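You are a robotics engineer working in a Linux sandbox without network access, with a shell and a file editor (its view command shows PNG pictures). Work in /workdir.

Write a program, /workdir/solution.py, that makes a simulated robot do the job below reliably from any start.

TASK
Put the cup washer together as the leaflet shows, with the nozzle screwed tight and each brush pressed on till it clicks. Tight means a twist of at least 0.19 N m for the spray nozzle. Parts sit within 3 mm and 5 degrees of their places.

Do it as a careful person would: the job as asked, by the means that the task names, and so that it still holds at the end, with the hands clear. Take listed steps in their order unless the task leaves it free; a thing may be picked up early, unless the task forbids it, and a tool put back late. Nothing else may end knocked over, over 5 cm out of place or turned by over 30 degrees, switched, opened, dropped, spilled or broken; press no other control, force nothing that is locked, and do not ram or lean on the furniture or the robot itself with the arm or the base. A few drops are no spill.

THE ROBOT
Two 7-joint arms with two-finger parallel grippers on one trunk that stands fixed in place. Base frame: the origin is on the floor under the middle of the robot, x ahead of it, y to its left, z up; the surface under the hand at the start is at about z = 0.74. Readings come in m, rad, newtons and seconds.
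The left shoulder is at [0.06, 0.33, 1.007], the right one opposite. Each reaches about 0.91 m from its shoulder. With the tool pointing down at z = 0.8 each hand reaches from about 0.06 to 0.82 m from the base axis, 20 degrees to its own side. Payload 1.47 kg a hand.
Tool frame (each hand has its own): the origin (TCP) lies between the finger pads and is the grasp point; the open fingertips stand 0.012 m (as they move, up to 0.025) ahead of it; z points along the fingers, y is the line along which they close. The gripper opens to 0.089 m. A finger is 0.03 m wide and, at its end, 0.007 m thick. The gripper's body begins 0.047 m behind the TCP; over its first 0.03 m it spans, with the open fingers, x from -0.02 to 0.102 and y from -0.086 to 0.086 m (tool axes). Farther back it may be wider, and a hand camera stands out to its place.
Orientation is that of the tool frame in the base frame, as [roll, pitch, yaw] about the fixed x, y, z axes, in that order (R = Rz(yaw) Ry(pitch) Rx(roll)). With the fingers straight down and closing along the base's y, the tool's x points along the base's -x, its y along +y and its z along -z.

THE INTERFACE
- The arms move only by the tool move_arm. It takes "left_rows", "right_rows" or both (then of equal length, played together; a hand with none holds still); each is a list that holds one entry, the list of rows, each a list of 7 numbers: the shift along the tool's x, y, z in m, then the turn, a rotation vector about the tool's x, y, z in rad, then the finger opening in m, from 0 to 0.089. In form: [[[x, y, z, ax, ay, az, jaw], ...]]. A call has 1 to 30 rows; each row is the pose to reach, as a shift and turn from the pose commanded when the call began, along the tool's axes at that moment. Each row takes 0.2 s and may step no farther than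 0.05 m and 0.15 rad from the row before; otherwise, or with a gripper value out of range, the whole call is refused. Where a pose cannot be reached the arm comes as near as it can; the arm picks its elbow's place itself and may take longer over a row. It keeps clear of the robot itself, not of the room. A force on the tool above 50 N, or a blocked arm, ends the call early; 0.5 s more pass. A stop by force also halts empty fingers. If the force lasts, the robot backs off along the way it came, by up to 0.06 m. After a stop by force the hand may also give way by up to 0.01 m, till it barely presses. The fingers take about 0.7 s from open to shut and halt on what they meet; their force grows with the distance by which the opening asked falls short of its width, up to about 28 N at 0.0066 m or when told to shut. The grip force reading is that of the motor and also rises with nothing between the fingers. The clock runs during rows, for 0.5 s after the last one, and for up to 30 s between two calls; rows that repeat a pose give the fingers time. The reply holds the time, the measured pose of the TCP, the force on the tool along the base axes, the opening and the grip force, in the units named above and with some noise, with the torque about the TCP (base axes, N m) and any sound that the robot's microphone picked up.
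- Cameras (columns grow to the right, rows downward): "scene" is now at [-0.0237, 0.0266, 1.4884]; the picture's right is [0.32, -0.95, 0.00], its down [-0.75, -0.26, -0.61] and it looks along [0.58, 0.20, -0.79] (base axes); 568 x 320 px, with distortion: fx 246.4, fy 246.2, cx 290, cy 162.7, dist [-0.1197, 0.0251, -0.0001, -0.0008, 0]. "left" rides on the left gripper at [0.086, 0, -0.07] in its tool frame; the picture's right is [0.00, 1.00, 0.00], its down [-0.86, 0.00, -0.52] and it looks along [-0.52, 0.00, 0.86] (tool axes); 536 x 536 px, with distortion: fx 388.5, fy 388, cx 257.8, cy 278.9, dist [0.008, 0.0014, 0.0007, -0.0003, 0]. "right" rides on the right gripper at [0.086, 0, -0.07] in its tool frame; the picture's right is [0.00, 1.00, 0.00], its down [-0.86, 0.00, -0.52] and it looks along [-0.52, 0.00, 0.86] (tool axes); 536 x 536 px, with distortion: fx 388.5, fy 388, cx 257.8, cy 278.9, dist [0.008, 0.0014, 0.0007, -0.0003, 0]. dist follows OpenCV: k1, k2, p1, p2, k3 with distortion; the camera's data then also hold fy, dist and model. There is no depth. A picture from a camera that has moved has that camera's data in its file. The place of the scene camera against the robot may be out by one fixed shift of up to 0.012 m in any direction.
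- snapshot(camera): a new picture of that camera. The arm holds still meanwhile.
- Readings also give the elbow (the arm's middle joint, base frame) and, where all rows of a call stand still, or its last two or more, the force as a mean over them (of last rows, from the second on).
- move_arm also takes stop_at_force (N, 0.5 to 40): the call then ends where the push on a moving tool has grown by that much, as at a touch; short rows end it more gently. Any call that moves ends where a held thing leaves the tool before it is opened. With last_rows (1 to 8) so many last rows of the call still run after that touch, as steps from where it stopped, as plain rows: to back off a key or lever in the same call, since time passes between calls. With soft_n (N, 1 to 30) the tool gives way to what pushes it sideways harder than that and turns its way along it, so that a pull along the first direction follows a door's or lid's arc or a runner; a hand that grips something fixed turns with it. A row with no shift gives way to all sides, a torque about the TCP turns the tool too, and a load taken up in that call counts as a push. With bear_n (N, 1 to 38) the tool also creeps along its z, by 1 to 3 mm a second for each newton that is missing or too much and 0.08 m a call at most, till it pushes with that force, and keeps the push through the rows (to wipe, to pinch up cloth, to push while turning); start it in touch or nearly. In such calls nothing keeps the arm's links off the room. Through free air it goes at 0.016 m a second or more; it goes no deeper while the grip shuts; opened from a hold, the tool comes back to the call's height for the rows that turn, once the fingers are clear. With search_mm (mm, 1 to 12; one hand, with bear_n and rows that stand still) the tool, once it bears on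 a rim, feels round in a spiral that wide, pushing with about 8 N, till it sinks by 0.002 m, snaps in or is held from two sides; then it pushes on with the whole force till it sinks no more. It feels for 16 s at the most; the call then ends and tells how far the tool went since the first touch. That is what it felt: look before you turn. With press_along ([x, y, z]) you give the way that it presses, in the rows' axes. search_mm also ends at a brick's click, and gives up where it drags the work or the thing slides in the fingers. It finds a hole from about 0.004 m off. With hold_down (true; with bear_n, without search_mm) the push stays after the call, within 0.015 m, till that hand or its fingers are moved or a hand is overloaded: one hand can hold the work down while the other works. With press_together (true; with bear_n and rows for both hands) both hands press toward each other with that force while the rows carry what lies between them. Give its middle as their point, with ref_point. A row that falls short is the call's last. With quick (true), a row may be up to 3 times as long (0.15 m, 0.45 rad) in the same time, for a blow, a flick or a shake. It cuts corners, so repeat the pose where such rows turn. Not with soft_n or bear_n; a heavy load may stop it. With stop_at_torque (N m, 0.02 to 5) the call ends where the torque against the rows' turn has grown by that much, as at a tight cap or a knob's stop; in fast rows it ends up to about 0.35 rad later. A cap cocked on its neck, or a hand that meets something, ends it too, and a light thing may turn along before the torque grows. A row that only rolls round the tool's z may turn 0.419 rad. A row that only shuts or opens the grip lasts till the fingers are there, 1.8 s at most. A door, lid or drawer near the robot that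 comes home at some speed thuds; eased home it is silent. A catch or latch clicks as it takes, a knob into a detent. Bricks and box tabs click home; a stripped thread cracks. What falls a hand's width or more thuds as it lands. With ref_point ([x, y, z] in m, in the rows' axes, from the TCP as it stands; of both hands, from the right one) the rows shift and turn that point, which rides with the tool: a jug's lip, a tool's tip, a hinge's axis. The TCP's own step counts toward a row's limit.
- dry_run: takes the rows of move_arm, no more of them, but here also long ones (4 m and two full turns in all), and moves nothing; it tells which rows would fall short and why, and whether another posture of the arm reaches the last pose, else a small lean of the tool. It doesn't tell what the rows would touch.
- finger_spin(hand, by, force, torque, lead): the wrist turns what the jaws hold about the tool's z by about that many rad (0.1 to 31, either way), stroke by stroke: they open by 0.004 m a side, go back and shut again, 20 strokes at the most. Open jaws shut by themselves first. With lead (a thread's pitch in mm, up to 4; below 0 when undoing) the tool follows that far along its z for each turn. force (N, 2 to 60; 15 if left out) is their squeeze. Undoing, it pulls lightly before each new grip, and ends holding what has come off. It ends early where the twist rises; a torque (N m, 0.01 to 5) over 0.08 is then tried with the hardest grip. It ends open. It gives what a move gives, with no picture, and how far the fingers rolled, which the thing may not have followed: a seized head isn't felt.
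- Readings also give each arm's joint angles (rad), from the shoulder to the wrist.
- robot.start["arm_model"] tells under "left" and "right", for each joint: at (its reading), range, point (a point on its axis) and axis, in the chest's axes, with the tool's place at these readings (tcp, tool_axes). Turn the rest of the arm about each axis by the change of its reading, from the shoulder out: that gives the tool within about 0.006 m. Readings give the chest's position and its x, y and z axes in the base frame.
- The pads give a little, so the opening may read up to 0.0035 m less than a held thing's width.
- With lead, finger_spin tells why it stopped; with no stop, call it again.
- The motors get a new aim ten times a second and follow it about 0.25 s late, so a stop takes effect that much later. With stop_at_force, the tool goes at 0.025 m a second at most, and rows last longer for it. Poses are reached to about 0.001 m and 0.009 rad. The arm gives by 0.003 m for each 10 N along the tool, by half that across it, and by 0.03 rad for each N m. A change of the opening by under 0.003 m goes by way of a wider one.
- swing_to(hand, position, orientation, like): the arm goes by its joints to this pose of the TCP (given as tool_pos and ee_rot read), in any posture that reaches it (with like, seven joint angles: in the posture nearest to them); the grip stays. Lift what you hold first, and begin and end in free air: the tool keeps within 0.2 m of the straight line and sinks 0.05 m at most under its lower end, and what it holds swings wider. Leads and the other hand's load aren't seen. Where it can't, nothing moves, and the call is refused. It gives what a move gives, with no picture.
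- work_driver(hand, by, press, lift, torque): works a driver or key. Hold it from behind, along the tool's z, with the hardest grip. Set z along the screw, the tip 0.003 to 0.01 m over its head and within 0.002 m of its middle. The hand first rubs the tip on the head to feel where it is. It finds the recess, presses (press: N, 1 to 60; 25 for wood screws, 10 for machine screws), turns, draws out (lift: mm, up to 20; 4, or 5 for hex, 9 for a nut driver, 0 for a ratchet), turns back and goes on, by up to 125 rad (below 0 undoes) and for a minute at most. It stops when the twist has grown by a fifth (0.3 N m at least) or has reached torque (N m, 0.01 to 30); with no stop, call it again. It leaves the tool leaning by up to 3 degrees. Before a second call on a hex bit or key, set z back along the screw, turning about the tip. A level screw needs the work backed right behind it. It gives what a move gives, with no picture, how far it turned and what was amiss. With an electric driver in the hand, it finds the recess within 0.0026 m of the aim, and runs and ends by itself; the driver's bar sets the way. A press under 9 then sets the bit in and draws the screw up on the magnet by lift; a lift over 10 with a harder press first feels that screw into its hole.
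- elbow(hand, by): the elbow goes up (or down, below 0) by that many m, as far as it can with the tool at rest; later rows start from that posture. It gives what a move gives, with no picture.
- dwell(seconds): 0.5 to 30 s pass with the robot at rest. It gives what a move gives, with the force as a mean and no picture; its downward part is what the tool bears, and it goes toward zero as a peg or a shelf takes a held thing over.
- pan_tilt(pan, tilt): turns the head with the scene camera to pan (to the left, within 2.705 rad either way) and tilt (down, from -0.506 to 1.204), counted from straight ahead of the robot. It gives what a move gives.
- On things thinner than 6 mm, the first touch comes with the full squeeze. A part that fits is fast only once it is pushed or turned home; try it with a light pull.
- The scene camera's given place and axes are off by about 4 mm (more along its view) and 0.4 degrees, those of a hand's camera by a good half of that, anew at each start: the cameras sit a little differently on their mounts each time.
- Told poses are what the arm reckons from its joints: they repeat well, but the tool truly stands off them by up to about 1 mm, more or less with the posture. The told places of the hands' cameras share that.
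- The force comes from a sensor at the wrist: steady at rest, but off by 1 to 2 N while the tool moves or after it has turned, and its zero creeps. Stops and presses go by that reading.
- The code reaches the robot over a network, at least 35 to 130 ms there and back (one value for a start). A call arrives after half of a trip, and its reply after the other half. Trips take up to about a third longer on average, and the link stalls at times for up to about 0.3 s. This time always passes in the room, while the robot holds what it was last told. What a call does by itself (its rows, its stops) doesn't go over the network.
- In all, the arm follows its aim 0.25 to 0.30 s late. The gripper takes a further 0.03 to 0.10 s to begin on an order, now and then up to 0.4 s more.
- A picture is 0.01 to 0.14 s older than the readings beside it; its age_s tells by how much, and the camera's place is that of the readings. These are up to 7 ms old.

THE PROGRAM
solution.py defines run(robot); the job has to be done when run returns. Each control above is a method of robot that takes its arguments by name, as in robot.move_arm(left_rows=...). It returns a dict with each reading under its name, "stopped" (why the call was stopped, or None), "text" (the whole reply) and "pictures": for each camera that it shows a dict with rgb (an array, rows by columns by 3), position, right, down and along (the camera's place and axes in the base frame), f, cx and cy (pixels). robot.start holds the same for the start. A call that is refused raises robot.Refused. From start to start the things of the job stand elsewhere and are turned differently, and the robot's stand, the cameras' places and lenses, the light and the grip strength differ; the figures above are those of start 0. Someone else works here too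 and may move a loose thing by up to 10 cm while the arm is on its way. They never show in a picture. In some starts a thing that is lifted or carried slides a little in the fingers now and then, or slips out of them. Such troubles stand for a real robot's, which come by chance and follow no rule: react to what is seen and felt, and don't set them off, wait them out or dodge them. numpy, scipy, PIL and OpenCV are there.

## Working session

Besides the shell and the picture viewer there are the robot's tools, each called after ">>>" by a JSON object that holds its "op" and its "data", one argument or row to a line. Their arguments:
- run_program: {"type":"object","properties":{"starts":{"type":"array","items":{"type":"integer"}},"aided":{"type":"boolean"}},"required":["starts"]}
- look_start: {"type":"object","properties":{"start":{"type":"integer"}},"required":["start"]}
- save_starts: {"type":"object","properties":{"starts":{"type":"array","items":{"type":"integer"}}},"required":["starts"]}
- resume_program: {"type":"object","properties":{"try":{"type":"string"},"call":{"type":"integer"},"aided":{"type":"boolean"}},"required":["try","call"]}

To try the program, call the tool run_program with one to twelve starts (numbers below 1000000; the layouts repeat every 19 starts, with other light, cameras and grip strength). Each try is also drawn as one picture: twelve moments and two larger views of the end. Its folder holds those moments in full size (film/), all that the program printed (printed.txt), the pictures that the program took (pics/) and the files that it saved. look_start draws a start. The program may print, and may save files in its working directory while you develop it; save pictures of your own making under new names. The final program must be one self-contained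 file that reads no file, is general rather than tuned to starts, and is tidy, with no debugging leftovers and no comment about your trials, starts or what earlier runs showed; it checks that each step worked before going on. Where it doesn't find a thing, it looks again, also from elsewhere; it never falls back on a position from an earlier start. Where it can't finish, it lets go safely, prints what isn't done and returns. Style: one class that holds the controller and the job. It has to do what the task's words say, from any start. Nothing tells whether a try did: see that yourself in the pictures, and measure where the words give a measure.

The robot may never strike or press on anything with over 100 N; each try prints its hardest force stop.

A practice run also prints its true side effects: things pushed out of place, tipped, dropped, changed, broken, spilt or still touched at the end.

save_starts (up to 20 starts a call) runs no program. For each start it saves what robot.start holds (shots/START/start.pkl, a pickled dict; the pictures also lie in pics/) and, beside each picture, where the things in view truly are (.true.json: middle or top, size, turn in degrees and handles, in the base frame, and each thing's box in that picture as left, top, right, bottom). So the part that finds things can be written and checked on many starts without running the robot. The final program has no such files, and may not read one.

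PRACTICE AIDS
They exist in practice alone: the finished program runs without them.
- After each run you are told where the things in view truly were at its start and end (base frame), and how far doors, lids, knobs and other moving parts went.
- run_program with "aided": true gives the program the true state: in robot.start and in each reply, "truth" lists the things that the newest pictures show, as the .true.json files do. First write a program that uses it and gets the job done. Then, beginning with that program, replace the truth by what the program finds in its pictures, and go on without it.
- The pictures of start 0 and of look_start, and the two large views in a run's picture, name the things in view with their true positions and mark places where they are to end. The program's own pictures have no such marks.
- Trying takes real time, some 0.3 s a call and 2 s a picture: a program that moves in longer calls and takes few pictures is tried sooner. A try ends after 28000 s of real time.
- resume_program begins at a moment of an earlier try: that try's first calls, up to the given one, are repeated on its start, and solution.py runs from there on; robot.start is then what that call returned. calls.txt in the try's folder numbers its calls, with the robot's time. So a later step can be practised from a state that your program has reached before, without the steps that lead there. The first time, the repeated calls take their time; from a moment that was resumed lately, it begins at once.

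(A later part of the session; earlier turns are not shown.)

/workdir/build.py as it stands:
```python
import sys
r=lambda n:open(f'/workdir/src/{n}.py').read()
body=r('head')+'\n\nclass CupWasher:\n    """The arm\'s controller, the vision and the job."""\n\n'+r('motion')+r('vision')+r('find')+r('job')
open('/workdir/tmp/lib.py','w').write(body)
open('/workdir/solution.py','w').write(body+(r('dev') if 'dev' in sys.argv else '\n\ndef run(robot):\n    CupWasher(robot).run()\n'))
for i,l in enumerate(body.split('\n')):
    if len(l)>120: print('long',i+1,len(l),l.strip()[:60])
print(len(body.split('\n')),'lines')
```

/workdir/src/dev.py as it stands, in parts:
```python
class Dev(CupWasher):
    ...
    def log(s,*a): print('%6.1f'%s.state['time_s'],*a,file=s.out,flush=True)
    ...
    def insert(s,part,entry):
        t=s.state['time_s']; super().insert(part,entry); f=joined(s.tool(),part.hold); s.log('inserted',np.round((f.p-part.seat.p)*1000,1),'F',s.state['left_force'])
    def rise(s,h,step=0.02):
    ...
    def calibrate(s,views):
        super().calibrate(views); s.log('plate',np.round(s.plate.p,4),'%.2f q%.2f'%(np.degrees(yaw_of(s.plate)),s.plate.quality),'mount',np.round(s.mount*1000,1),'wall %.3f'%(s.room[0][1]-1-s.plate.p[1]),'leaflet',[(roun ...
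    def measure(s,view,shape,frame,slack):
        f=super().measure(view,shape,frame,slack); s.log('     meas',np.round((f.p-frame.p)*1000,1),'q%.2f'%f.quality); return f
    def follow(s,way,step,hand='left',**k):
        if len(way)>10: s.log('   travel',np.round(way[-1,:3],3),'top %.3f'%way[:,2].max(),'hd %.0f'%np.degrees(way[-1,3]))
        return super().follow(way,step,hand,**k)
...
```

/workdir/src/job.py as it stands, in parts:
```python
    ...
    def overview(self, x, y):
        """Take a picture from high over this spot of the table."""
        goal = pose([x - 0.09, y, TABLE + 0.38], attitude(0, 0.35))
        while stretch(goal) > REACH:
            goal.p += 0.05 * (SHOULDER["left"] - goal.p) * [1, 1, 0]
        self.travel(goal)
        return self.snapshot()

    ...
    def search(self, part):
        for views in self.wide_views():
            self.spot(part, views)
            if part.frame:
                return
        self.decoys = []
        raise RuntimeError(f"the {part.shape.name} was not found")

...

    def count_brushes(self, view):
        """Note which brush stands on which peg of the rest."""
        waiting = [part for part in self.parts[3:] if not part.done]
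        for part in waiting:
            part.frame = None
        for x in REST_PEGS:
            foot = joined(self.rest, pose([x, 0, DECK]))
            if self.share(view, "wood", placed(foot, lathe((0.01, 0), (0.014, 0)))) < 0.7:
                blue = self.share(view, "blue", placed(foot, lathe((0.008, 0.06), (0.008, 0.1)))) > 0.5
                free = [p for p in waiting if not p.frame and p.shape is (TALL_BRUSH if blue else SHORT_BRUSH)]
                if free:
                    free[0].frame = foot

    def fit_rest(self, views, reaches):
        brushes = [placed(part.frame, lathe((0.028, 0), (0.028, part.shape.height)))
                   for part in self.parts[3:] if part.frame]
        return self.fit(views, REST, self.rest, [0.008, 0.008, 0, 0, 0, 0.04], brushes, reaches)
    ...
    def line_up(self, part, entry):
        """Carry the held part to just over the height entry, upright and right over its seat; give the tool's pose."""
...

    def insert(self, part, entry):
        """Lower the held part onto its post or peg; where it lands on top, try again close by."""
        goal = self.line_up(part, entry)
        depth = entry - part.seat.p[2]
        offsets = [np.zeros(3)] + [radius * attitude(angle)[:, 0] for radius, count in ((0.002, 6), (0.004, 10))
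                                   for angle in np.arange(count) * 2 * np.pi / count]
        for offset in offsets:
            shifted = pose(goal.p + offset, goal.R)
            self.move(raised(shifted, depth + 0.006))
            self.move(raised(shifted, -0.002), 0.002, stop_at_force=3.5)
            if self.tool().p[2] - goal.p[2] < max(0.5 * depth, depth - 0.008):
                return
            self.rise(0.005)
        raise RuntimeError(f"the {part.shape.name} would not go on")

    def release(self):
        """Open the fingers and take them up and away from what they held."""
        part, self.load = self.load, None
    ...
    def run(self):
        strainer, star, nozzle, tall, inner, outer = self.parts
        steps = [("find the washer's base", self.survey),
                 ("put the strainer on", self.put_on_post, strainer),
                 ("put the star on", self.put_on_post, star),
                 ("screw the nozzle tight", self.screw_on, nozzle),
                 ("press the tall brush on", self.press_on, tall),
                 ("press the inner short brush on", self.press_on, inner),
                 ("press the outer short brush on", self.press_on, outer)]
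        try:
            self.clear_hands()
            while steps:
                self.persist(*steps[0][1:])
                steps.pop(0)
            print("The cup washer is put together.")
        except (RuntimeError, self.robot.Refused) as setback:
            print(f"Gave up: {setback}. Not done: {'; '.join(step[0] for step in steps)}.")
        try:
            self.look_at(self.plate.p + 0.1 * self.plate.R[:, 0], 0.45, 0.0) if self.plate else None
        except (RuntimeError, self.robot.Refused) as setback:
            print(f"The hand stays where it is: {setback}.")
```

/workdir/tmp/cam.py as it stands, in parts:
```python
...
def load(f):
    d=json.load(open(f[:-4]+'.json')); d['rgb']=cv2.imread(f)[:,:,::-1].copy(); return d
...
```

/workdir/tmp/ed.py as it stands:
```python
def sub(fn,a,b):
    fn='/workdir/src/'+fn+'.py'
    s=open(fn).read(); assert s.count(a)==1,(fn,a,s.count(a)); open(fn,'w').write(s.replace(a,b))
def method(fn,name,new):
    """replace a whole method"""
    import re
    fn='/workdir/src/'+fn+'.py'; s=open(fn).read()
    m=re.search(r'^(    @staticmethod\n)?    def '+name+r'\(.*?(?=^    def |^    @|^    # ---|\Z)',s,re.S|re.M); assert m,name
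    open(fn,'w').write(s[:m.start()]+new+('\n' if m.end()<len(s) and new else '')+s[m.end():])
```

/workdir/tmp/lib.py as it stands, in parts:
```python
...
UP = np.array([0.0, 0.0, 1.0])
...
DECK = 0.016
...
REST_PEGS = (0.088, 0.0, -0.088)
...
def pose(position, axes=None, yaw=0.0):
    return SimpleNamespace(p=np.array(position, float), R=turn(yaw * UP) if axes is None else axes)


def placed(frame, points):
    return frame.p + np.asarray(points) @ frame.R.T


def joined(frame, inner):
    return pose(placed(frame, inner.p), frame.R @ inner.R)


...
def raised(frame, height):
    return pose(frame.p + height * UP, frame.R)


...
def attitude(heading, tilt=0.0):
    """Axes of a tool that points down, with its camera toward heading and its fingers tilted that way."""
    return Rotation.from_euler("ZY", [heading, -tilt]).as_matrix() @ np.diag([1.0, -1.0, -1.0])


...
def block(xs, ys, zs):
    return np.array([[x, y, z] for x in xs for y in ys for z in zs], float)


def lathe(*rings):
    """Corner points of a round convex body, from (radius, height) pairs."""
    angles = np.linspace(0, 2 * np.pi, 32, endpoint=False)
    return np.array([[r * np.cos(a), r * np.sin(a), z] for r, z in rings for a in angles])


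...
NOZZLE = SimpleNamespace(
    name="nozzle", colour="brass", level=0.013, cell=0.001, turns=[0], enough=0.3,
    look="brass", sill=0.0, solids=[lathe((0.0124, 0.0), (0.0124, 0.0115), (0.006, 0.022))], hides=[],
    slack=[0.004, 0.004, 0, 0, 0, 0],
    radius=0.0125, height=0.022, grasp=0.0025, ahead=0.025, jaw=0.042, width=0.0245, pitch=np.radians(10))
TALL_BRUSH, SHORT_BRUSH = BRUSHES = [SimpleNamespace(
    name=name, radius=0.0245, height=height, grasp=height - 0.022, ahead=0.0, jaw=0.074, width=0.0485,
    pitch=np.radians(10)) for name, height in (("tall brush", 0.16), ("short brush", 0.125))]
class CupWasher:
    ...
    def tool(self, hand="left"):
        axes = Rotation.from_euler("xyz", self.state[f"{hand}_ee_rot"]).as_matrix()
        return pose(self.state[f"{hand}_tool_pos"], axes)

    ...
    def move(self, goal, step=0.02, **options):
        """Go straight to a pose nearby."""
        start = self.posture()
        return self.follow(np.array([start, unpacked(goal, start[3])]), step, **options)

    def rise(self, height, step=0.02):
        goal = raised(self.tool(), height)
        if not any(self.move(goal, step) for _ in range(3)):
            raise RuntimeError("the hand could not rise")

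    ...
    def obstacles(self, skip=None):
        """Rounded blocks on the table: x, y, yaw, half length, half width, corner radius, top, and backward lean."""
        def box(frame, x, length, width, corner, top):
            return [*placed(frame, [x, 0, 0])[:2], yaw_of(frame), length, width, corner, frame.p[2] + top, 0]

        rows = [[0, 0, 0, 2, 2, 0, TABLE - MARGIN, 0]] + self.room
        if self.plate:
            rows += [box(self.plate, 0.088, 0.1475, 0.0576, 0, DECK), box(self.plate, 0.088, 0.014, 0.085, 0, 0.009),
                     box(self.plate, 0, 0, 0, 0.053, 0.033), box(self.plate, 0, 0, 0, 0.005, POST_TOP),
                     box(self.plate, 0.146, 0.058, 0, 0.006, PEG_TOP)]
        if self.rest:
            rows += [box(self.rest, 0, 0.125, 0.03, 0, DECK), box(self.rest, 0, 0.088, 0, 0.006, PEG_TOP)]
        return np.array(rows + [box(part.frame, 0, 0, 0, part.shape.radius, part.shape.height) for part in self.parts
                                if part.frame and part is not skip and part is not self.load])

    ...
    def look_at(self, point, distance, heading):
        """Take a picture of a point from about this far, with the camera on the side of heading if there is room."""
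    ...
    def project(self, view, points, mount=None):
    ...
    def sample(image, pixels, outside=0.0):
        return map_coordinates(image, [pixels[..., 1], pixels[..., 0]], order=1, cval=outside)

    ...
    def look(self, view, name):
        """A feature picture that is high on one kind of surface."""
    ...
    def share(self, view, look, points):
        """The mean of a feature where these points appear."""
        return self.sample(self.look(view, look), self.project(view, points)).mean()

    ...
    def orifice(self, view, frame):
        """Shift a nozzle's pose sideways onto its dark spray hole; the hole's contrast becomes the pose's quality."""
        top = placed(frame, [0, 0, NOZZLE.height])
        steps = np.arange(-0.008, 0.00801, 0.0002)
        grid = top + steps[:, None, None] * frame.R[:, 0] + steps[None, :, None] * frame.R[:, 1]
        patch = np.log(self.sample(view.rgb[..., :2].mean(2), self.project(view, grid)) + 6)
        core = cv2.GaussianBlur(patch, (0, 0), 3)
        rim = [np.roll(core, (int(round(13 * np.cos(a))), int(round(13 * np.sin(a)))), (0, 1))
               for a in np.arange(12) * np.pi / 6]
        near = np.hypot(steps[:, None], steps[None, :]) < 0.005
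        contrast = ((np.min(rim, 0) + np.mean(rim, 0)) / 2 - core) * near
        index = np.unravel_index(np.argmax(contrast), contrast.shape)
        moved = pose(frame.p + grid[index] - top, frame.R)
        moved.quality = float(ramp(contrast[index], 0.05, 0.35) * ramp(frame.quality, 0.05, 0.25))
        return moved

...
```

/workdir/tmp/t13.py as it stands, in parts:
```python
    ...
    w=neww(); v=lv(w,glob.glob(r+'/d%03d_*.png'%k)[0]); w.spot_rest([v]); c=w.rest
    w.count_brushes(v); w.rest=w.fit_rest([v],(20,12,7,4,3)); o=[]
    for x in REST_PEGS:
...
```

View /workdir/tmp/a.png

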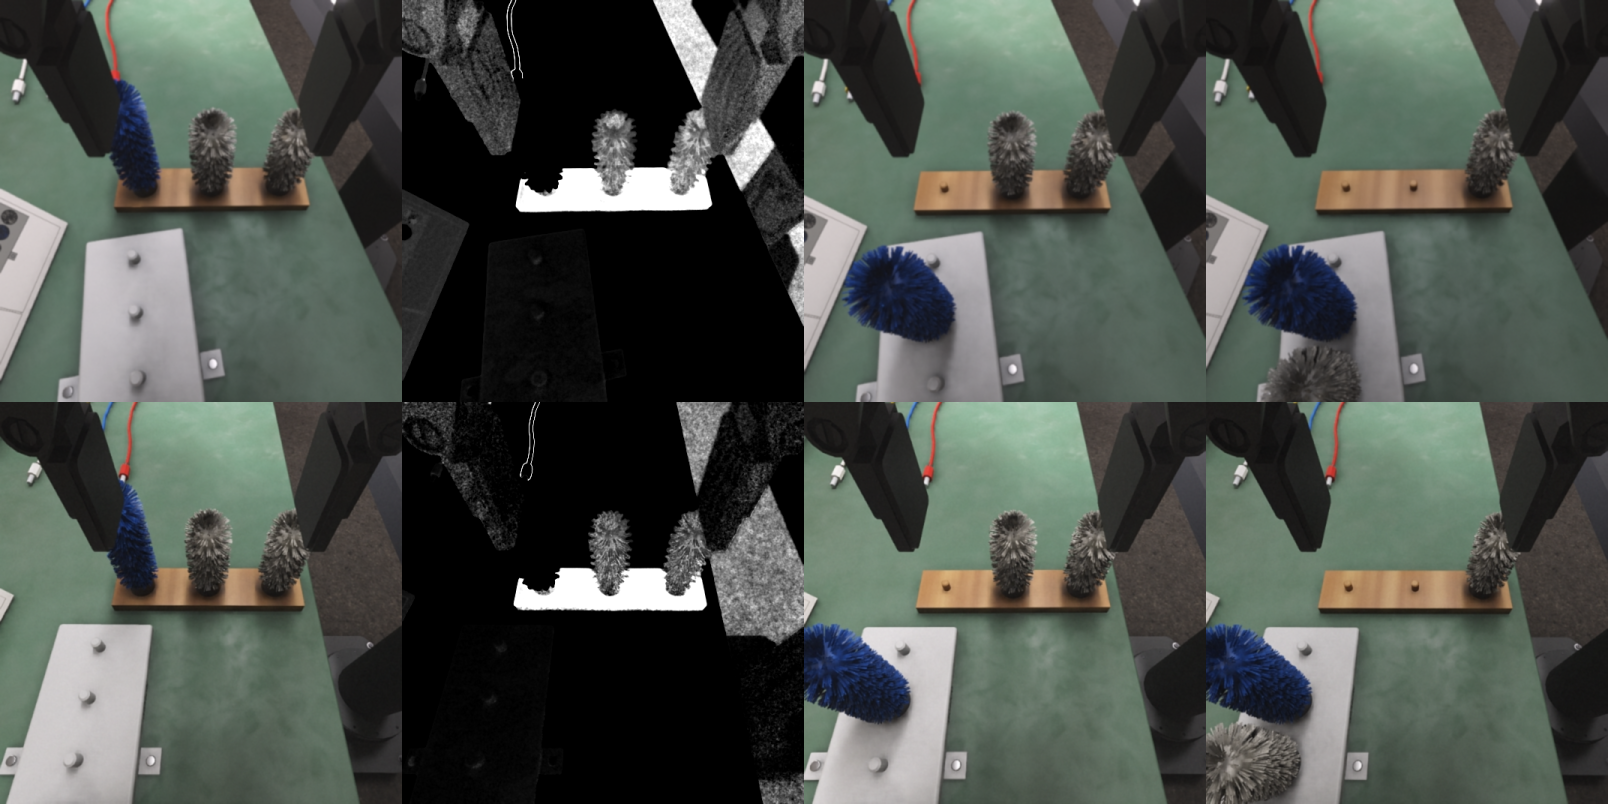

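```bash
cd /workdir/tmp; python - <<'E'
from ed import *
method('job','count_brushes','''    def count_brushes(self, view):
        """Note which brush stands on which peg of the rest: around a bare peg there is bright wood."""
        waiting = [part for part in self.parts[3:] if not part.done]
        for part in waiting:
            part.frame = None
        top = placed(self.rest, block(np.linspace(-0.115, 0.115, 24), [-0.022, 0, 0.022], [DECK]))
        bright = np.percentile(self.sample(self.look(view, "light"), self.project(view, top)), 80)
        for x in REST_PEGS:
            foot = joined(self.rest, pose([x, 0, DECK]))
            ring = placed(foot, lathe((0.01, 0), (0.014, 0)))
            if self.share(view, "wood", ring) < 0.85 or self.share(view, "light", ring) < 0.4 * bright:
                blue = self.share(view, "blue", placed(foot, lathe((0.008, 0.06), (0.008, 0.1)))) > 0.15
                free = [part for part in waiting if not part.frame and (blue or part.shape is SHORT_BRUSH)]
                if free:
                    free[0].frame = foot
''')
method('job','insert','''    def insert(self, part, entry):
        """Lower the held part onto its post or peg; where it lands on top, try again close by."""
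        goal = self.line_up(part, entry)
        depth, force = entry - part.seat.p[2], 8 if part.shape in BRUSHES else 4
        offsets = [np.zeros(3)] + [radius * attitude(angle)[:, 0] for radius, count in ((0.002, 6), (0.004, 10))
                                   for angle in np.arange(count) * 2 * np.pi / count]
        for offset in offsets:
            self.move(pose(goal.p + offset + (depth + 0.005) * UP, goal.R))
            before, left = np.inf, depth + 0.005
            while left > 0.002 and left < before - 0.0003:
                self.move(raised(self.tool(), -left - 0.002), 0.002, stop_at_force=force)
                before, left = left, self.tool().p[2] - goal.p[2]
            if left < max(0.5 * depth, depth - 0.008):
                return
            self.rise(0.005)
        raise RuntimeError(f"the {part.shape.name} would not go on")
''')
sub('job','''            self.look_at(self.plate.p + 0.1 * self.plate.R[:, 0], 0.45, 0.0) if self.plate else None
''','''            if self.plate:
                self.overview(self.plate.p[0], self.plate.p[1] - 0.1)
''')
sub('find','''        top = placed(frame, [0, 0, NOZZLE.height])''','''        top = placed(frame, [0, 0, NOZZLE.height + 0.001])''')
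sub('dev','''s.log('inserted',np.round((f.p-part.seat.p)*1000,1),'F',s.state['left_force'])''','''s.log('inserted',part.shape.name,np.round((f.p-part.seat.p)*1000,1),'tool',np.round((f.p-part.seat.p)*[1,1,0]@s.tool().R*1000,1)[:2],'F',s.state['left_force'])''')
sub('dev','''    def follow(s,''','''    def move(s,goal,step=0.02,**k):
        r=super().move(goal,step,**k)
        if k and s.load and s.load.seat: s.log('   push',np.round((joined(s.tool(),s.load.hold).p-s.load.seat.p)*1000,1),s.state['left_force'])
        return r
    def follow(s,''')
sub('dev',"[(round(r[1]-s.plate.p[1],2),round(r[0]-r[3]-s.plate.p[0],3)) for r in np.array(s.room[1:]).tolist()]","'%.3f'%min([r[0]-r[3]-s.plate.p[0] for r in s.room[1:]],default=9)")
E
cat > rep.py <<'E'
import glob,sys,re
n=sys.argv[1]; pat=sys.argv[2]
for r in sorted(glob.glob(f'/workdir/runs/{n}_*')):
    print('==',r.split('/')[-1])
    for l in open(r+'/log.txt'):
        if re.search(pat,l): print(l.rstrip().replace('array','')[:int(sys.argv[3]) if len(sys.argv)>3 else 170])
E
cd ..; python build.py dev
```

```text
long 943 124 if self.load or self.jaw["left"] == 0 or self.gaps(self.tool
1029 lines
```

>>> {"op": "run_program", "data": {
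  "starts": [1,2,3,4,5,6,7,8,9,11,12,13],
  "aided": true
}}

```text
start 1: the program ran to its end; ended at 573 s after 284 calls; force stops 0; side effects: none; picture: runs/014_start1/film.png
truly, at the start (base frame, m): round strainer middle [0.32, 0.387, 0.748], turned -104.0 degrees; rinser star middle [0.362, 0.165, 0.748], turned 48.0 degrees; spray nozzle middle [0.435, 0.387, 0.751], turned 95.0 degrees; short brush middle [0.433, 0.014, 0.818], turned 57.0 degrees; tall brush middle [0.581, -0.082, 0.836], turned 57.0 degrees; short brush middle [0.507, -0.034, 0.818], turned 57.0 degrees; brush rest middle [0.507, -0.034, 0.755], turned -123.0 degrees; red line plug middle [0.55, -0.233, 0.748], turned -18.0 degrees; blue line plug middle [0.604, -0.233, 0.748], turned -18.0 degrees; cup washer leaflet middle [0.801, 0.247, 0.873], turned -90.0 degrees; yellow line plug middle [0.658, -0.233, 0.748], turned -18.0 degrees
truly, at the end (base frame, m): round strainer middle [0.525, 0.303, 0.768], turned -99.0 degrees; rinser star middle [0.525, 0.304, 0.784], turned 29.0 degrees; spray nozzle middle [0.525, 0.303, 0.803], turned 43.0 degrees; short brush middle [0.525, 0.099, 0.819], turned -31.0 degrees; tall brush middle [0.525, 0.157, 0.836], turned 60.0 degrees; short brush middle [0.525, 0.215, 0.819], turned 140.0 degrees; red line plug middle [0.55, -0.233, 0.748], turned -18.0 degrees; brush rest middle [0.506, -0.034, 0.755], turned -123.0 degrees
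Setback: the strainer slipped out of the fingers.
Setback: the short brush would not go on.
The cup washer is put together.
elbow 0.157 t 573 pics 43 ['peck nozzle', 'peck nozzle', 'peck nozzle', 'peck short', 'peck short', 'peck short', 'peck short', 'peck short']

start 2: the program ran to its end; ended at 330 s after 189 calls; force stops 0; side effects: none; picture: runs/014_start2/film.png
truly, at the start (base frame, m): round strainer middle [0.401, 0.47, 0.748], turned 135.0 degrees; rinser star middle [0.385, 0.245, 0.748], turned 115.0 degrees; spray nozzle middle [0.526, -0.019, 0.751], turned 153.0 degrees; short brush middle [0.436, 0.124, 0.818], turned 78.0 degrees; tall brush middle [0.608, 0.086, 0.836], turned 78.0 degrees; short brush middle [0.522, 0.105, 0.818], turned 78.0 degrees; brush rest middle [0.522, 0.105, 0.755], turned -102.0 degrees; red line plug middle [0.6, -0.133, 0.748], turned -18.0 degrees
truly, at the end (base frame, m): round strainer middle [0.575, 0.404, 0.768], turned 127.0 degrees; rinser star middle [0.575, 0.403, 0.784], turned 91.0 degrees; spray nozzle middle [0.544, -0.049, 0.751], turned -117.0 degrees; short brush middle [0.436, 0.124, 0.818], turned 78.0 degrees; tall brush middle [0.608, 0.086, 0.836], turned 78.0 degrees; short brush middle [0.522, 0.105, 0.818], turned 78.0 degrees; brush rest middle [0.522, 0.105, 0.755], turned -102.0 degrees
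Setback: the strainer is not seated on the post.
Setback: the nozzle slipped out of the fingers.
Setback: there is no clear way for the hand.
Setback: there is no clear way for the hand.
Setback: there is no clear way for the hand.
Setback: there is no clear way for the hand.
Setback: there is no clear way for the hand.
Gave up: there is no clear way for the hand. Not done: screw the nozzle tight; press the tall brush on; press the inner short brush on; press the outer short brush on.
elbow 0.177 t 330 pics 75 []

start 3: the program ran to its end; ended at 409 s after 183 calls; force stops 0; side effects: none; picture: runs/014_start3/film.png
truly, at the start (base frame, m): round strainer middle [0.535, 0.443, 0.748], turned 99.0 degrees; rinser star middle [0.516, 0.294, 0.748], turned -66.0 degrees; spray nozzle middle [0.439, 0.46, 0.751], turned 133.0 degrees; short brush middle [0.583, 0.025, 0.818], turned 69.0 degrees; tall brush middle [0.747, -0.039, 0.836], turned 69.0 degrees; short brush middle [0.665, -0.007, 0.818], turned 69.0 degrees; brush rest middle [0.665, -0.007, 0.755], turned -111.0 degrees; red line plug middle [0.7, -0.183, 0.748], turned -18.0 degrees
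truly, at the end (base frame, m): round strainer middle [0.674, 0.353, 0.768], turned 99.0 degrees; rinser star middle [0.675, 0.353, 0.784], turned -91.0 degrees; spray nozzle middle [0.675, 0.353, 0.803], turned 59.0 degrees; short brush middle [0.675, 0.149, 0.819], turned -10.0 degrees; tall brush middle [0.675, 0.207, 0.836], turned 70.0 degrees; short brush middle [0.675, 0.265, 0.819], turned 160.0 degrees; cup washer leaflet middle [0.919, 0.295, 0.873], turned -90.0 degrees
The cup washer is put together.
elbow 0.197 t 409 pics 39 []

start 4: the program ran to its end; ended at 440 s after 206 calls; force stops 0; side effects: none; picture: runs/014_start4/film.png
truly, at the start (base frame, m): round strainer middle [0.519, 0.304, 0.748], turned -73.0 degrees; rinser star middle [0.494, 0.147, 0.748], turned 5.0 degrees; spray nozzle middle [0.578, 0.116, 0.751], turned 20.0 degrees; short brush middle [0.477, -0.063, 0.818], turned 101.0 degrees; tall brush middle [0.649, -0.029, 0.836], turned 101.0 degrees; short brush middle [0.563, -0.046, 0.818], turned 101.0 degrees; brush rest middle [0.563, -0.046, 0.755], turned -79.0 degrees
truly, at the end (base frame, m): round strainer middle [0.675, 0.303, 0.768], turned -73.0 degrees; rinser star middle [0.675, 0.303, 0.784], turned 27.0 degrees; spray nozzle middle [0.675, 0.303, 0.803], turned 98.0 degrees; short brush middle [0.675, 0.099, 0.819], turned 19.0 degrees; tall brush middle [0.675, 0.157, 0.836], turned 100.0 degrees; short brush middle [0.675, 0.215, 0.819], turned 180.0 degrees; cup washer leaflet middle [0.86, 0.211, 0.873], turned -94.0 degrees; brush rest middle [0.563, -0.046, 0.755], turned -79.0 degrees
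Setback: the strainer is not seated on the post.
The cup washer is put together.
elbow 0.161 t 440 pics 41 ['peck star', 'peck star', 'peck star', 'peck star']

start 5: the program ran to its end; ended at 437 s after 201 calls; force stops 0; side effects: none; picture: runs/014_start5/film.png
truly, at the start (base frame, m): round strainer middle [0.348, 0.4, 0.748], turned 38.0 degrees; rinser star middle [0.401, 0.263, 0.748], turned -6.0 degrees; spray nozzle middle [0.65, -0.12, 0.751], turned -45.0 degrees; short brush middle [0.471, 0.004, 0.818], turned 94.0 degrees; tall brush middle [0.646, 0.015, 0.836], turned 94.0 degrees; short brush middle [0.559, 0.009, 0.818], turned 94.0 degrees; brush rest middle [0.559, 0.009, 0.755], turned -86.0 degrees; red line plug middle [0.6, -0.233, 0.748], turned -18.0 degrees; cup washer leaflet middle [0.814, 0.191, 0.873], turned -94.0 degrees
truly, at the end (base frame, m): round strainer middle [0.575, 0.303, 0.768], turned 37.0 degrees; rinser star middle [0.575, 0.304, 0.784], turned -30.0 degrees; spray nozzle middle [0.575, 0.303, 0.803], turned 30.0 degrees; short brush middle [0.575, 0.099, 0.819], turned 20.0 degrees; tall brush middle [0.575, 0.157, 0.836], turned 90.0 degrees; short brush middle [0.575, 0.215, 0.819], turned 176.0 degrees; brush rest middle [0.559, 0.009, 0.755], turned -86.0 degrees; cup washer leaflet middle [0.814, 0.191, 0.873], turned -94.0 degrees
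Setback: the nozzle slipped out of the fingers.
The cup washer is put together.
elbow 0.160 t 437 pics 44 []

start 6: the program ran to its end; ended at 639 s after 350 calls; force stops 0; side effects: none; picture: runs/014_start6/film.png
truly, at the start (base frame, m): round strainer middle [0.423, 0.481, 0.748], turned 73.0 degrees; rinser star middle [0.519, 0.255, 0.748], turned -5.0 degrees; spray nozzle middle [0.419, 0.253, 0.751], turned 69.0 degrees; short brush middle [0.429, 0.074, 0.818], turned 95.0 degrees; tall brush middle [0.604, 0.088, 0.836], turned 95.0 degrees; short brush middle [0.516, 0.081, 0.818], turned 95.0 degrees; brush rest middle [0.516, 0.081, 0.755], turned -85.0 degrees; red line plug middle [0.65, -0.133, 0.748], turned -18.0 degrees; blue line plug middle [0.704, -0.133, 0.748], turned -18.0 degrees; yellow line plug middle [0.758, -0.133, 0.748], turned -18.0 degrees; white line plug middle [0.812, -0.133, 0.748], turned -18.0 degrees
truly, at the end (base frame, m): round strainer middle [0.625, 0.404, 0.768], turned 73.0 degrees; rinser star middle [0.625, 0.404, 0.784], turned -30.0 degrees; spray nozzle middle [0.609, 0.375, 0.774], turned -14.0 degrees; short brush middle [0.429, 0.074, 0.818], turned 95.0 degrees; tall brush middle [0.604, 0.088, 0.836], turned 95.0 degrees; short brush middle [0.516, 0.081, 0.818], turned 95.0 degrees; cup washer leaflet middle [0.847, 0.329, 0.873], turned -79.0 degrees; brush rest middle [0.516, 0.081, 0.755], turned -85.0 degrees
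Setback: the strainer is not seated on the post.
Setback: the nozzle slipped out of the fingers.
Setback: the nozzle could not be made out between the fingers.
Setback: the nozzle slipped out of the fingers.
Setback: the fingers met something beside the nozzle.
Setback: the nozzle could not be pinned down.
Setback: the nozzle could not be pinned down.
Gave up: the nozzle could not be pinned down. Not done: screw the nozzle tight; press the tall brush on; press the inner short brush on; press the outer short brush on.
elbow 0.169 t 638 pics 113 ['peck star', 'peck star', 'peck star']

start 7: the program ran to its end; ended at 438 s after 202 calls; force stops 0; side effects: none; picture: runs/014_start7/film.png
truly, at the start (base frame, m): round strainer middle [0.459, 0.38, 0.748], turned 106.0 degrees; rinser star middle [0.501, 0.201, 0.748], turned 3.0 degrees; spray nozzle middle [0.408, 0.23, 0.751], turned 123.0 degrees; short brush middle [0.531, -0.01, 0.818], turned 110.0 degrees; tall brush middle [0.697, 0.049, 0.836], turned 110.0 degrees; short brush middle [0.614, 0.02, 0.818], turned 110.0 degrees; brush rest middle [0.614, 0.02, 0.755], turned -70.0 degrees; red line plug middle [0.65, -0.183, 0.748], turned -18.0 degrees
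truly, at the end (base frame, m): round strainer middle [0.625, 0.354, 0.768], turned 106.0 degrees; rinser star middle [0.624, 0.353, 0.784], turned 31.0 degrees; spray nozzle middle [0.625, 0.353, 0.803], turned 149.0 degrees; short brush middle [0.625, 0.149, 0.819], turned 30.0 degrees; tall brush middle [0.625, 0.207, 0.836], turned 110.0 degrees; short brush middle [0.625, 0.265, 0.819], turned -170.0 degrees; brush rest middle [0.614, 0.02, 0.755], turned -70.0 degrees
Setback: the strainer is not seated on the post.
The cup washer is put together.
elbow 0.205 t 438 pics 40 ['peck star', 'peck star', 'peck star', 'peck star']

start 8: the program ran to its end; ended at 598 s after 206 calls; force stops 0; side effects: none; picture: runs/014_start8/film.png
truly, at the start (base frame, m): round strainer middle [0.455, 0.487, 0.748], turned 27.0 degrees; rinser star middle [0.457, 0.296, 0.748], turned -96.0 degrees; spray nozzle middle [0.579, -0.057, 0.751], turned 40.0 degrees; short brush middle [0.483, 0.125, 0.818], turned 78.0 degrees; tall brush middle [0.655, 0.088, 0.836], turned 78.0 degrees; short brush middle [0.569, 0.106, 0.818], turned 78.0 degrees; brush rest middle [0.569, 0.106, 0.755], turned -102.0 degrees; red line plug middle [0.65, -0.133, 0.748], turned -18.0 degrees
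truly, at the end (base frame, m): round strainer middle [0.625, 0.404, 0.768], turned 27.0 degrees; rinser star middle [0.625, 0.404, 0.784], turned -92.0 degrees; spray nozzle middle [0.625, 0.403, 0.803], turned 6.0 degrees; short brush middle [0.625, 0.199, 0.819], turned 0.0 degrees; tall brush middle [0.625, 0.257, 0.836], turned 80.0 degrees; short brush middle [0.625, 0.315, 0.819], turned 151.0 degrees; brush rest middle [0.569, 0.106, 0.755], turned -102.0 degrees; cup washer leaflet middle [0.848, 0.35, 0.873], turned -87.0 degrees
The cup washer is put together.
elbow 0.242 t 597 pics 38 []

start 9: the program ran to its end; ended at 407 s after 183 calls; force stops 0; side effects: none; picture: runs/014_start9/film.png
truly, at the start (base frame, m): round strainer middle [0.423, 0.431, 0.748], turned 143.0 degrees; rinser star middle [0.433, 0.288, 0.748], turned -82.0 degrees; spray nozzle middle [0.351, 0.112, 0.751], turned 167.0 degrees; short brush middle [0.428, 0.028, 0.818], turned 65.0 degrees; tall brush middle [0.588, -0.046, 0.836], turned 65.0 degrees; short brush middle [0.508, -0.009, 0.818], turned 65.0 degrees; brush rest middle [0.508, -0.009, 0.755], turned -115.0 degrees; red line plug middle [0.6, -0.183, 0.748], turned -18.0 degrees; blue line plug middle [0.654, -0.183, 0.748], turned -18.0 degrees; yellow line plug middle [0.708, -0.183, 0.748], turned -18.0 degrees
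truly, at the end (base frame, m): round strainer middle [0.575, 0.353, 0.768], turned 143.0 degrees; rinser star middle [0.575, 0.353, 0.784], turned -91.0 degrees; spray nozzle middle [0.575, 0.353, 0.803], turned 165.0 degrees; short brush middle [0.575, 0.149, 0.819], turned -10.0 degrees; tall brush middle [0.575, 0.207, 0.836], turned 70.0 degrees; short brush middle [0.575, 0.265, 0.819], turned 140.0 degrees; cup washer leaflet middle [0.773, 0.28, 0.873], turned -94.0 degrees
The cup washer is put together.
elbow 0.207 t 407 pics 39 []

start 11: the program ran to its end; ended at 430 s after 194 calls; force stops 0; side effects: none; picture: runs/014_start11/film.png
truly, at the start (base frame, m): round strainer middle [0.515, 0.404, 0.748], turned -22.0 degrees; rinser star middle [0.485, 0.267, 0.748], turned 67.0 degrees; spray nozzle middle [0.657, 0.065, 0.751], turned 24.0 degrees; short brush middle [0.568, -0.032, 0.818], turned 95.0 degrees; tall brush middle [0.743, -0.016, 0.836], turned 95.0 degrees; short brush middle [0.655, -0.024, 0.818], turned 95.0 degrees; brush rest middle [0.655, -0.024, 0.755], turned -85.0 degrees
truly, at the end (base frame, m): round strainer middle [0.675, 0.354, 0.768], turned -18.0 degrees; rinser star middle [0.675, 0.354, 0.784], turned 90.0 degrees; spray nozzle middle [0.675, 0.353, 0.803], turned 20.0 degrees; short brush middle [0.675, 0.149, 0.819], turned 20.0 degrees; tall brush middle [0.675, 0.207, 0.836], turned 91.0 degrees; short brush middle [0.675, 0.265, 0.819], turned -177.0 degrees; cup washer leaflet middle [0.902, 0.28, 0.873], turned -92.0 degrees
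The cup washer is put together.
elbow 0.196 t 430 pics 43 []

start 12: the program ran to its end; ended at 551 s after 266 calls; force stops 0; side effects: none; picture: runs/014_start12/film.png
truly, at the start (base frame, m): round strainer middle [0.387, 0.377, 0.748], turned 65.0 degrees; rinser star middle [0.455, 0.213, 0.748], turned -25.0 degrees; spray nozzle middle [0.367, 0.173, 0.751], turned -92.0 degrees; short brush middle [0.426, 0.076, 0.818], turned 76.0 degrees; tall brush middle [0.597, 0.034, 0.836], turned 76.0 degrees; short brush middle [0.511, 0.055, 0.818], turned 76.0 degrees; brush rest middle [0.511, 0.055, 0.755], turned -104.0 degrees; red line plug middle [0.6, -0.183, 0.748], turned -18.0 degrees; blue line plug middle [0.654, -0.183, 0.748], turned -18.0 degrees; yellow line plug middle [0.708, -0.183, 0.748], turned -18.0 degrees; cup washer leaflet middle [0.79, 0.282, 0.873], turned -99.0 degrees
truly, at the end (base frame, m): round strainer middle [0.575, 0.354, 0.768], turned 56.0 degrees; rinser star middle [0.575, 0.354, 0.784], turned -30.0 degrees; spray nozzle middle [0.575, 0.353, 0.803], turned -95.0 degrees; short brush middle [0.575, 0.149, 0.819], turned 0.0 degrees; tall brush middle [0.575, 0.207, 0.836], turned 83.0 degrees; short brush middle [0.575, 0.265, 0.819], turned 160.0 degrees; cup washer leaflet middle [0.79, 0.282, 0.873], turned -99.0 degrees; brush rest middle [0.51, 0.055, 0.755], turned -104.0 degrees
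Setback: the tall brush would not go on.
The cup washer is put together.
elbow 0.205 t 551 pics 42 ['peck tall', 'peck tall', 'peck tall', 'peck tall', 'peck tall', 'peck tall', 'peck tall', 'peck tall']

start 13: the program ran to its end; ended at 426 s after 186 calls; force stops 0; side effects: none; picture: runs/014_start13/film.png
truly, at the start (base frame, m): round strainer middle [0.456, 0.526, 0.748], turned 45.0 degrees; rinser star middle [0.467, 0.299, 0.748], turned -57.0 degrees; spray nozzle middle [0.543, 0.203, 0.751], turned -99.0 degrees; short brush middle [0.41, 0.078, 0.818], turned 79.0 degrees; tall brush middle [0.583, 0.045, 0.836], turned 79.0 degrees; short brush middle [0.497, 0.061, 0.818], turned 79.0 degrees; brush rest middle [0.497, 0.061, 0.755], turned -101.0 degrees; red line plug middle [0.65, -0.133, 0.748], turned -18.0 degrees
truly, at the end (base frame, m): round strainer middle [0.625, 0.403, 0.768], turned 46.0 degrees; rinser star middle [0.625, 0.403, 0.784], turned -31.0 degrees; spray nozzle middle [0.625, 0.403, 0.803], turned -21.0 degrees; short brush middle [0.625, 0.199, 0.819], turned 0.0 degrees; tall brush middle [0.625, 0.257, 0.836], turned 80.0 degrees; short brush middle [0.625, 0.315, 0.819], turned 160.0 degrees; cup washer leaflet middle [0.87, 0.263, 0.873], turned -103.0 degrees; brush rest middle [0.497, 0.061, 0.755], turned -101.0 degrees
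The cup washer is put together.
elbow 0.209 t 426 pics 39 []
```

```bash
cd /workdir; F='fingers rolled: 2.0\|travel\|rest [12]\|  take\| take '; echo START2; sed -n '/inserted strainer/,$p' runs/014_start2/log.txt | sed 's/array//;s/ q -1.00//;s/ s -1.00//' | grep -v "$F" | cut -c1-170 | awk 'NR<=12 || (NR>=32 && NR<=75)'; echo START6; sed -n '/screw_on/,$p' runs/014_start6/log.txt | sed 's/array//;s/ q -1.00//;s/ s -1.00//'| grep -v "$F" | cut -c1-170 | head -85
```

```text
START2
  71.8 inserted strainer [ 0.3  0.2 -0.2] tool [0.2 0.3] F [-0.2, -0.2, 0.4]
  74.4   pic 14 strainer_inspect [0.576 0.404 0.85 ] hd 90 tilt 0 J3 0.01
  74.4      meas [ 0.2 -1.7  1.5] q0.66
  74.4      meas [-1.3  2.7  7.9] q0.68
  74.4 inspect 0.0021 done=False strainer [0.5748 0.4058 0.7679] yaw -0.0 tilt 5.4 q 0.68 ('err', ([0.6, 2. , 7.8]), 127.0, 0)
  74.4 SETBACK the strainer is not seated on the post
  79.6   pic 15 strainer_inspect [0.573 0.406 0.88 ] hd 8 tilt 4 J3 0.17
  79.6      meas [-0.7  0.5 -0.2] q0.84
  79.6 inspect 0.0000 done=True strainer [0.5752 0.4044 0.7598] yaw 0.0 tilt 0.6 q 0.84 ('err', ([ 0.1,  0.5, -0.2]), 127.0, 0)
  79.6 STEP put_on_post star
  83.9   pic 16 star_inspect [0.389 0.246 0.854] hd 8 tilt 0 J3 0.35
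  83.9      meas [-2.1 -1.  -0.6] q0.98
 109.2   pic 21 star_inspect [0.576 0.404 0.87 ] hd -17 tilt 1 J3 0.03
 109.2      meas [-1.8 -0.4  0.4] q0.85
 109.2 inspect 0.0000 done=True star [0.5761 0.4035 0.7764] yaw 30.7 tilt 0.5 q 0.85 ('err', ([1.1, 0.6, 0.4]), 91.0, 0)
 109.2 STEP screw_on nozzle
 115.8   pic 22 nozzle_inspect [ 0.531 -0.02   0.847] hd -15 tilt 0 J3 0.27
 115.8      meas [-2.3  0.5  0. ] q1.00
 115.8 inspect 0.0056 done=False nozzle [ 0.5264 -0.0186  0.74  ] yaw 0.0 tilt 0.0 q 1.00 ('err', ([0.4, 0.4, 0. ]), 153.0, 0)
 117.3   pic 23 nozzle_inspect [ 0.527 -0.018  0.848] hd -15 tilt 0 J3 0.28
 117.3      meas [-1.7 -0.   0. ] q1.00
 117.3 inspect 0.0003 done=False nozzle [ 0.5266 -0.0186  0.74  ] yaw 0.0 tilt 0.0 q 1.00 ('err', ([0.6, 0.4, 0. ]), 153.0, 0)
 118.9   pic 24 nozzle_inspect [ 0.526 -0.018  0.795] hd -15 tilt 0 J3 0.25
 118.9      meas [-2.1  0.   0. ] q1.00
 118.9 inspect 0.0001 done=False nozzle [ 0.5265 -0.0186  0.74  ] yaw 0.0 tilt 0.0 q 1.00 ('err', ([0.5, 0.4, 0. ]), 153.0, 0)
 118.9    grip hd -15 tilt 0 gap 0.029
 125.2    took [0.0002 0.0003 0.0006] w 0.0248 g 22.8
 125.2   pic 25 nozzle_held [ 0.527 -0.019  0.8  ] hd -15 tilt 0 J3 0.26
 125.2      meas [0.4 0.2 0. ] q0.96
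 125.2 held nozzle [ 0.527  -0.0188  0.772 ] yaw -0.0 tilt 0.0 q 0.96 ('err', ([1. , 0.2, 0. ]), 153.0, 0)
 127.4   ! move_arm ['stopped in row 7 (left hand): the held thing left the tool; the commanded pose is now the measured one'] [0.5327 0.0393 0.9183] w 0.0 tq -0.01
 127.4 SETBACK the nozzle slipped out of the fingers
 135.1   pic 26 nozzle_inspect [0.532 0.034 0.85 ] hd -105 tilt 10 J3 0.41
 135.1      meas [-2.1 -7.4  0. ] q1.00
 135.1 inspect 0.0912 done=False nozzle [ 0.5452 -0.0508  0.74  ] yaw 0.0 tilt 0.0 q 1.00 ('err', ([ 1.2, -1.8,  0. ]), -117.0, 180)
 137.3   pic 27 nozzle_inspect [ 0.546 -0.05   0.848] hd -105 tilt 0 J3 0.46
 137.3      meas [-2.3 -0.4  0. ] q0.15
 137.3 inspect inf done=False nozzle None
 143.9   pic 28 nozzle_overview [0.485 0.374 1.12 ] hd 0 tilt 20 J3 0.06
 147.4   pic 29 nozzle_overview [0.486 0.083 1.12 ] hd 0 tilt 20 J3 0.63
 147.4 spot nozzle None
 151.8   pic 30 nozzle_look_at [0.436 0.324 0.996] hd -90 tilt 0 J3 -0.01
 151.8 spot nozzle None
 154.6   pic 31 nozzle_look_at [0.596 0.294 0.995] hd -90 tilt 0 J3 0.02
 154.6 spot nozzle None
 158.5   pic 32 nozzle_look_at [ 0.576 -0.006  0.995] hd -90 tilt 0 J3 0.20
 158.5 spot nozzle None
 161.5   pic 33 nozzle_look_at [0.416 0.044 0.994] hd -90 tilt 0 J3 0.25
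 161.5 spot nozzle None
 165.0   pic 34 nozzle_look_at [ 0.459 -0.2    0.995] hd -110 tilt 0 J3 0.35
 165.0 spot nozzle [ 0.7026 -0.1386  0.74  ] yaw 0.0 tilt 0.0 s 0.73 ('err', ([158.6, -89.6,   0. ]), -117.0, 180)
 173.6   pic 35 nozzle_overview [0.484 0.374 1.118] hd 0 tilt 20 J3 -0.15
 177.1   pic 36 nozzle_overview [0.486 0.084 1.119] hd -0 tilt 20 J3 0.36
 177.1 spot nozzle None
 181.3   pic 37 nozzle_look_at [0.434 0.323 0.996] hd -90 tilt 0 J3 -0.22
 181.3 spot nozzle None
START6
 131.5 STEP screw_on nozzle
 136.7   pic 21 nozzle_inspect [0.422 0.248 0.848] hd -7 tilt 0 J3 0.24
 136.7      meas [-1.2  0.1  0. ] q1.00
 136.7 inspect 0.0047 done=False nozzle [0.4184 0.2525 0.74  ] yaw 0.0 tilt 0.0 q 1.00 ('err', ([-0.6, -0.5,  0. ]), 69.0, 0)
 138.5   pic 22 nozzle_inspect [0.418 0.252 0.848] hd -8 tilt 0 J3 0.23
 138.5      meas [-1.   0.5  0. ] q1.00
 138.5 inspect 0.0005 done=False nozzle [0.4184 0.2529 0.74  ] yaw 0.0 tilt 0.0 q 1.00 ('err', ([-0.6, -0.1,  0. ]), 69.0, 0)
 140.2   pic 23 nozzle_inspect [0.417 0.253 0.795] hd -8 tilt 0 J3 0.24
 140.2      meas [-0.8  0.6  0. ] q1.00
 140.2 inspect 0.0004 done=False nozzle [0.4186 0.2525 0.74  ] yaw 0.0 tilt 0.0 q 1.00 ('err', ([-0.4, -0.5,  0. ]), 69.0, 0)
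 140.2    grip hd -7 tilt 0 gap 0.029
 147.2    took [-0.0003  0.0003 -0.0008] w 0.024 g 27.9
 147.2   pic 24 nozzle_held [0.418 0.253 0.8  ] hd -8 tilt 0 J3 0.24
 147.2      meas [-0.1 -0.4  0. ] q1.00
 147.2 held nozzle [0.4184 0.2527 0.7728] yaw 0.0 tilt 0.0 q 1.00 ('err', ([-0.6, -0.3, -0.2]), 67.0, 0)
 150.3   ! move_arm ['stopped in row 10 (left hand): the held thing left the tool; the commanded pose is now the measured one'] [0.5372 0.341  0.8369] w 0.0 tq 0.0
 150.3 SETBACK the nozzle slipped out of the fingers
 157.3   pic 25 nozzle_inspect [0.529 0.344 0.85 ] hd -15 tilt 20 J3 0.12
 157.3      meas [2.6 1.1 0. ] q0.67
 157.3 inspect 0.0170 done=False nozzle [0.5393 0.3239 0.74  ] yaw 0.0 tilt 0.0 q 0.67 ('err', ([5.3, 1.9, 0. ]), -98.0, 129)
 159.2   pic 26 nozzle_inspect [0.532 0.326 0.851] hd -22 tilt 20 J3 0.14
 159.2      meas [3.  2.5 0. ] q0.83
 159.2 inspect 0.0015 done=False nozzle [0.5394 0.3254 0.74  ] yaw 0.0 tilt 0.0 q 0.83 ('err', ([5.4, 3.4, 0. ]), -98.0, 129)
 161.1   pic 27 nozzle_inspect [0.531 0.33  0.798] hd -23 tilt 20 J3 0.20
 161.1      meas [3.5 2.5 0. ] q0.92
 161.1 inspect 0.0007 done=False nozzle [0.5398 0.3259 0.74  ] yaw 0.0 tilt 0.0 q 0.92 ('err', ([5.8, 3.9, 0. ]), -98.0, 129)
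 161.1    grip hd -22 tilt 20 gap 0.003
 168.3    took [ 0.0005 -0.0005 -0.0003] w 0.028 g 28.3
 168.3   pic 28 nozzle_held [0.532 0.329 0.802] hd -23 tilt 20 J3 0.19
 168.3      meas [-5.7 -5.7 -0. ] q0.40
 168.3      meas [5.5 1.8 0. ] q0.40
 168.3      meas [-5.7 -5.7 -0. ] q0.40
 168.3      meas [0.  0.4 0. ] q0.18
 168.3 SETBACK the nozzle could not be made out between the fingers
 176.3    push [-84.4 -76.7 -58. ] [-0.1, 0.1, -0.2]
 181.8   pic 29 nozzle_inspect [0.531 0.33  0.85 ] hd -23 tilt 20 J3 0.14
 181.8      meas [2.8 3.1 0. ] q0.80
 181.8 inspect 0.0051 done=False nozzle [0.5395 0.3312 0.74  ] yaw 0.0 tilt 0.0 q 0.80 ('err', ([4.5, 5.2, 0. ]), -96.0, 128)
 183.4   pic 30 nozzle_inspect [0.531 0.335 0.851] hd -22 tilt 20 J3 0.13
 183.4      meas [2.3 3.8 0. ] q0.79
 183.4 inspect 0.0007 done=False nozzle [0.5388 0.331  0.74  ] yaw 0.0 tilt 0.0 q 0.79 ('err', ([3.8, 5. , 0. ]), -96.0, 128)
 185.1   pic 31 nozzle_inspect [0.532 0.335 0.798] hd -23 tilt 20 J3 0.19
 185.1      meas [2.8 3.1 0. ] q0.79
 185.1 inspect 0.0008 done=False nozzle [0.5396 0.3311 0.74  ] yaw 0.0 tilt 0.0 q 0.79 ('err', ([4.6, 5.1, 0. ]), -96.0, 128)
 185.1    grip hd -22 tilt 20 gap 0.003
 192.1    took [-0.      0.     -0.0003] w 0.0275 g 27.3
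 192.1   pic 32 nozzle_held [0.532 0.334 0.802] hd -22 tilt 20 J3 0.17
 192.1      meas [-1.1  3.9  0. ] q0.27
 192.1      meas [ 4.9  2.3 -0. ] q0.55
 192.1      meas [-1.1  3.9  0. ] q0.27
 192.1      meas [ 0.1  2.  -0. ] q0.14
 192.1 held nozzle [0.5376 0.3361 0.7692] yaw 0.0 tilt 0.0 q 0.55 ('err', ([ 2.6,  6.1, -3.8]), -99.0, 128)
 196.7   ! move_arm ['stopped in row 17 (left hand): the held thing left the tool; the commanded pose is now the measured one'] [0.6224 0.3949 0.8622] w 0.0 tq 0.0
 196.7 SETBACK the nozzle slipped out of the fingers
 203.6   pic 33 nozzle_inspect [0.616 0.397 0.87 ] hd 38 tilt 10 J3 -0.23
 203.6      meas [0.7 0.5 0. ] q0.29
 203.6 inspect 0.0309 done=False nozzle [0.6035 0.3726 0.76  ] yaw 0.0 tilt 0.0 s 0.58 ('err', ([-5.5, -2.4, -3. ]), -15.0, 180)
 206.0   pic 34 nozzle_inspect [0.599 0.366 0.87 ] hd 60 tilt 20 J3 -0.37
 206.0      meas [-2.8  1.6  0. ] q0.50
 206.0 inspect 0.0028 done=False nozzle [0.6047 0.3751 0.76  ] yaw 0.0 tilt 0.0 q 0.50 ('err', ([-4.3,  0.1, -3. ]), -15.0, 180)
 207.8   pic 35 nozzle_inspect [0.6   0.368 0.818] hd 60 tilt 20 J3 -0.37
 207.8      meas [-2.2  1.   0. ] q0.58
 207.8 inspect 0.0020 done=False nozzle [0.6045 0.3731 0.76  ] yaw 0.0 tilt 0.0 q 0.58 ('err', ([-4.5, -1.9, -3. ]), -15.0, 180)
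 207.8    grip hd 60 tilt 20 gap -0.012
 211.2 SETBACK the fingers met something beside the nozzle
 213.0   pic 36 nozzle_inspect [0.6   0.365 0.87 ] hd 60 tilt 20 J3 -0.38
 213.0      meas [ 4.8 -0.1  0. ] q0.34
 213.0 inspect inf done=False nozzle None
 217.9   pic 37 nozzle_overview [0.534 0.374 1.12 ] hd -0 tilt 20 J3 -0.40
 221.6   pic 38 nozzle_overview [0.534 0.082 1.121] hd 0 tilt 20 J3 0.02
 221.6 spot nozzle None
 226.2   pic 39 nozzle_look_at [0.485 0.323 0.995] hd -90 tilt 0 J3 -0.44
 226.2 spot nozzle [0.6238 0.3906 0.74  ] yaw 0.0 tilt 0.0 s 0.56 ('err', ([ 14.8,  15.6, -23. ]), -14.0, 180)
 234.9   pic 40 nozzle_inspect [0.624 0.382 0.85 ] hd 90 tilt 20 J3 -0.65
 234.9 inspect inf done=False nozzle None
 240.2   pic 41 nozzle_overview [0.533 0.372 1.12 ] hd -0 tilt 20 J3 -0.62
 243.9   pic 42 nozzle_overview [0.535 0.082 1.119] hd 0 tilt 20 J3 -0.22
 243.9 spot nozzle None
 248.7   pic 43 nozzle_look_at [0.484 0.323 0.994] hd -90 tilt 0 J3 -0.69
 248.7 spot nozzle [0.6226 0.3915 0.74  ] yaw 0.0 tilt 0.0 s 0.58 ('err', ([ 13.6,  16.5, -23. ]), -14.0, 180)
 257.1   pic 44 nozzle_inspect [0.621 0.382 0.851] hd 82 tilt 20 J3 -0.88
 257.1 inspect inf done=False nozzle None
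 262.2   pic 45 nozzle_overview [0.534 0.374 1.12 ] hd -0 tilt 20 J3 -0.84
 265.9   pic 46 nozzle_overview [0.534 0.083 1.12 ] hd 0 tilt 20 J3 -0.53
 265.9 spot nozzle None
```

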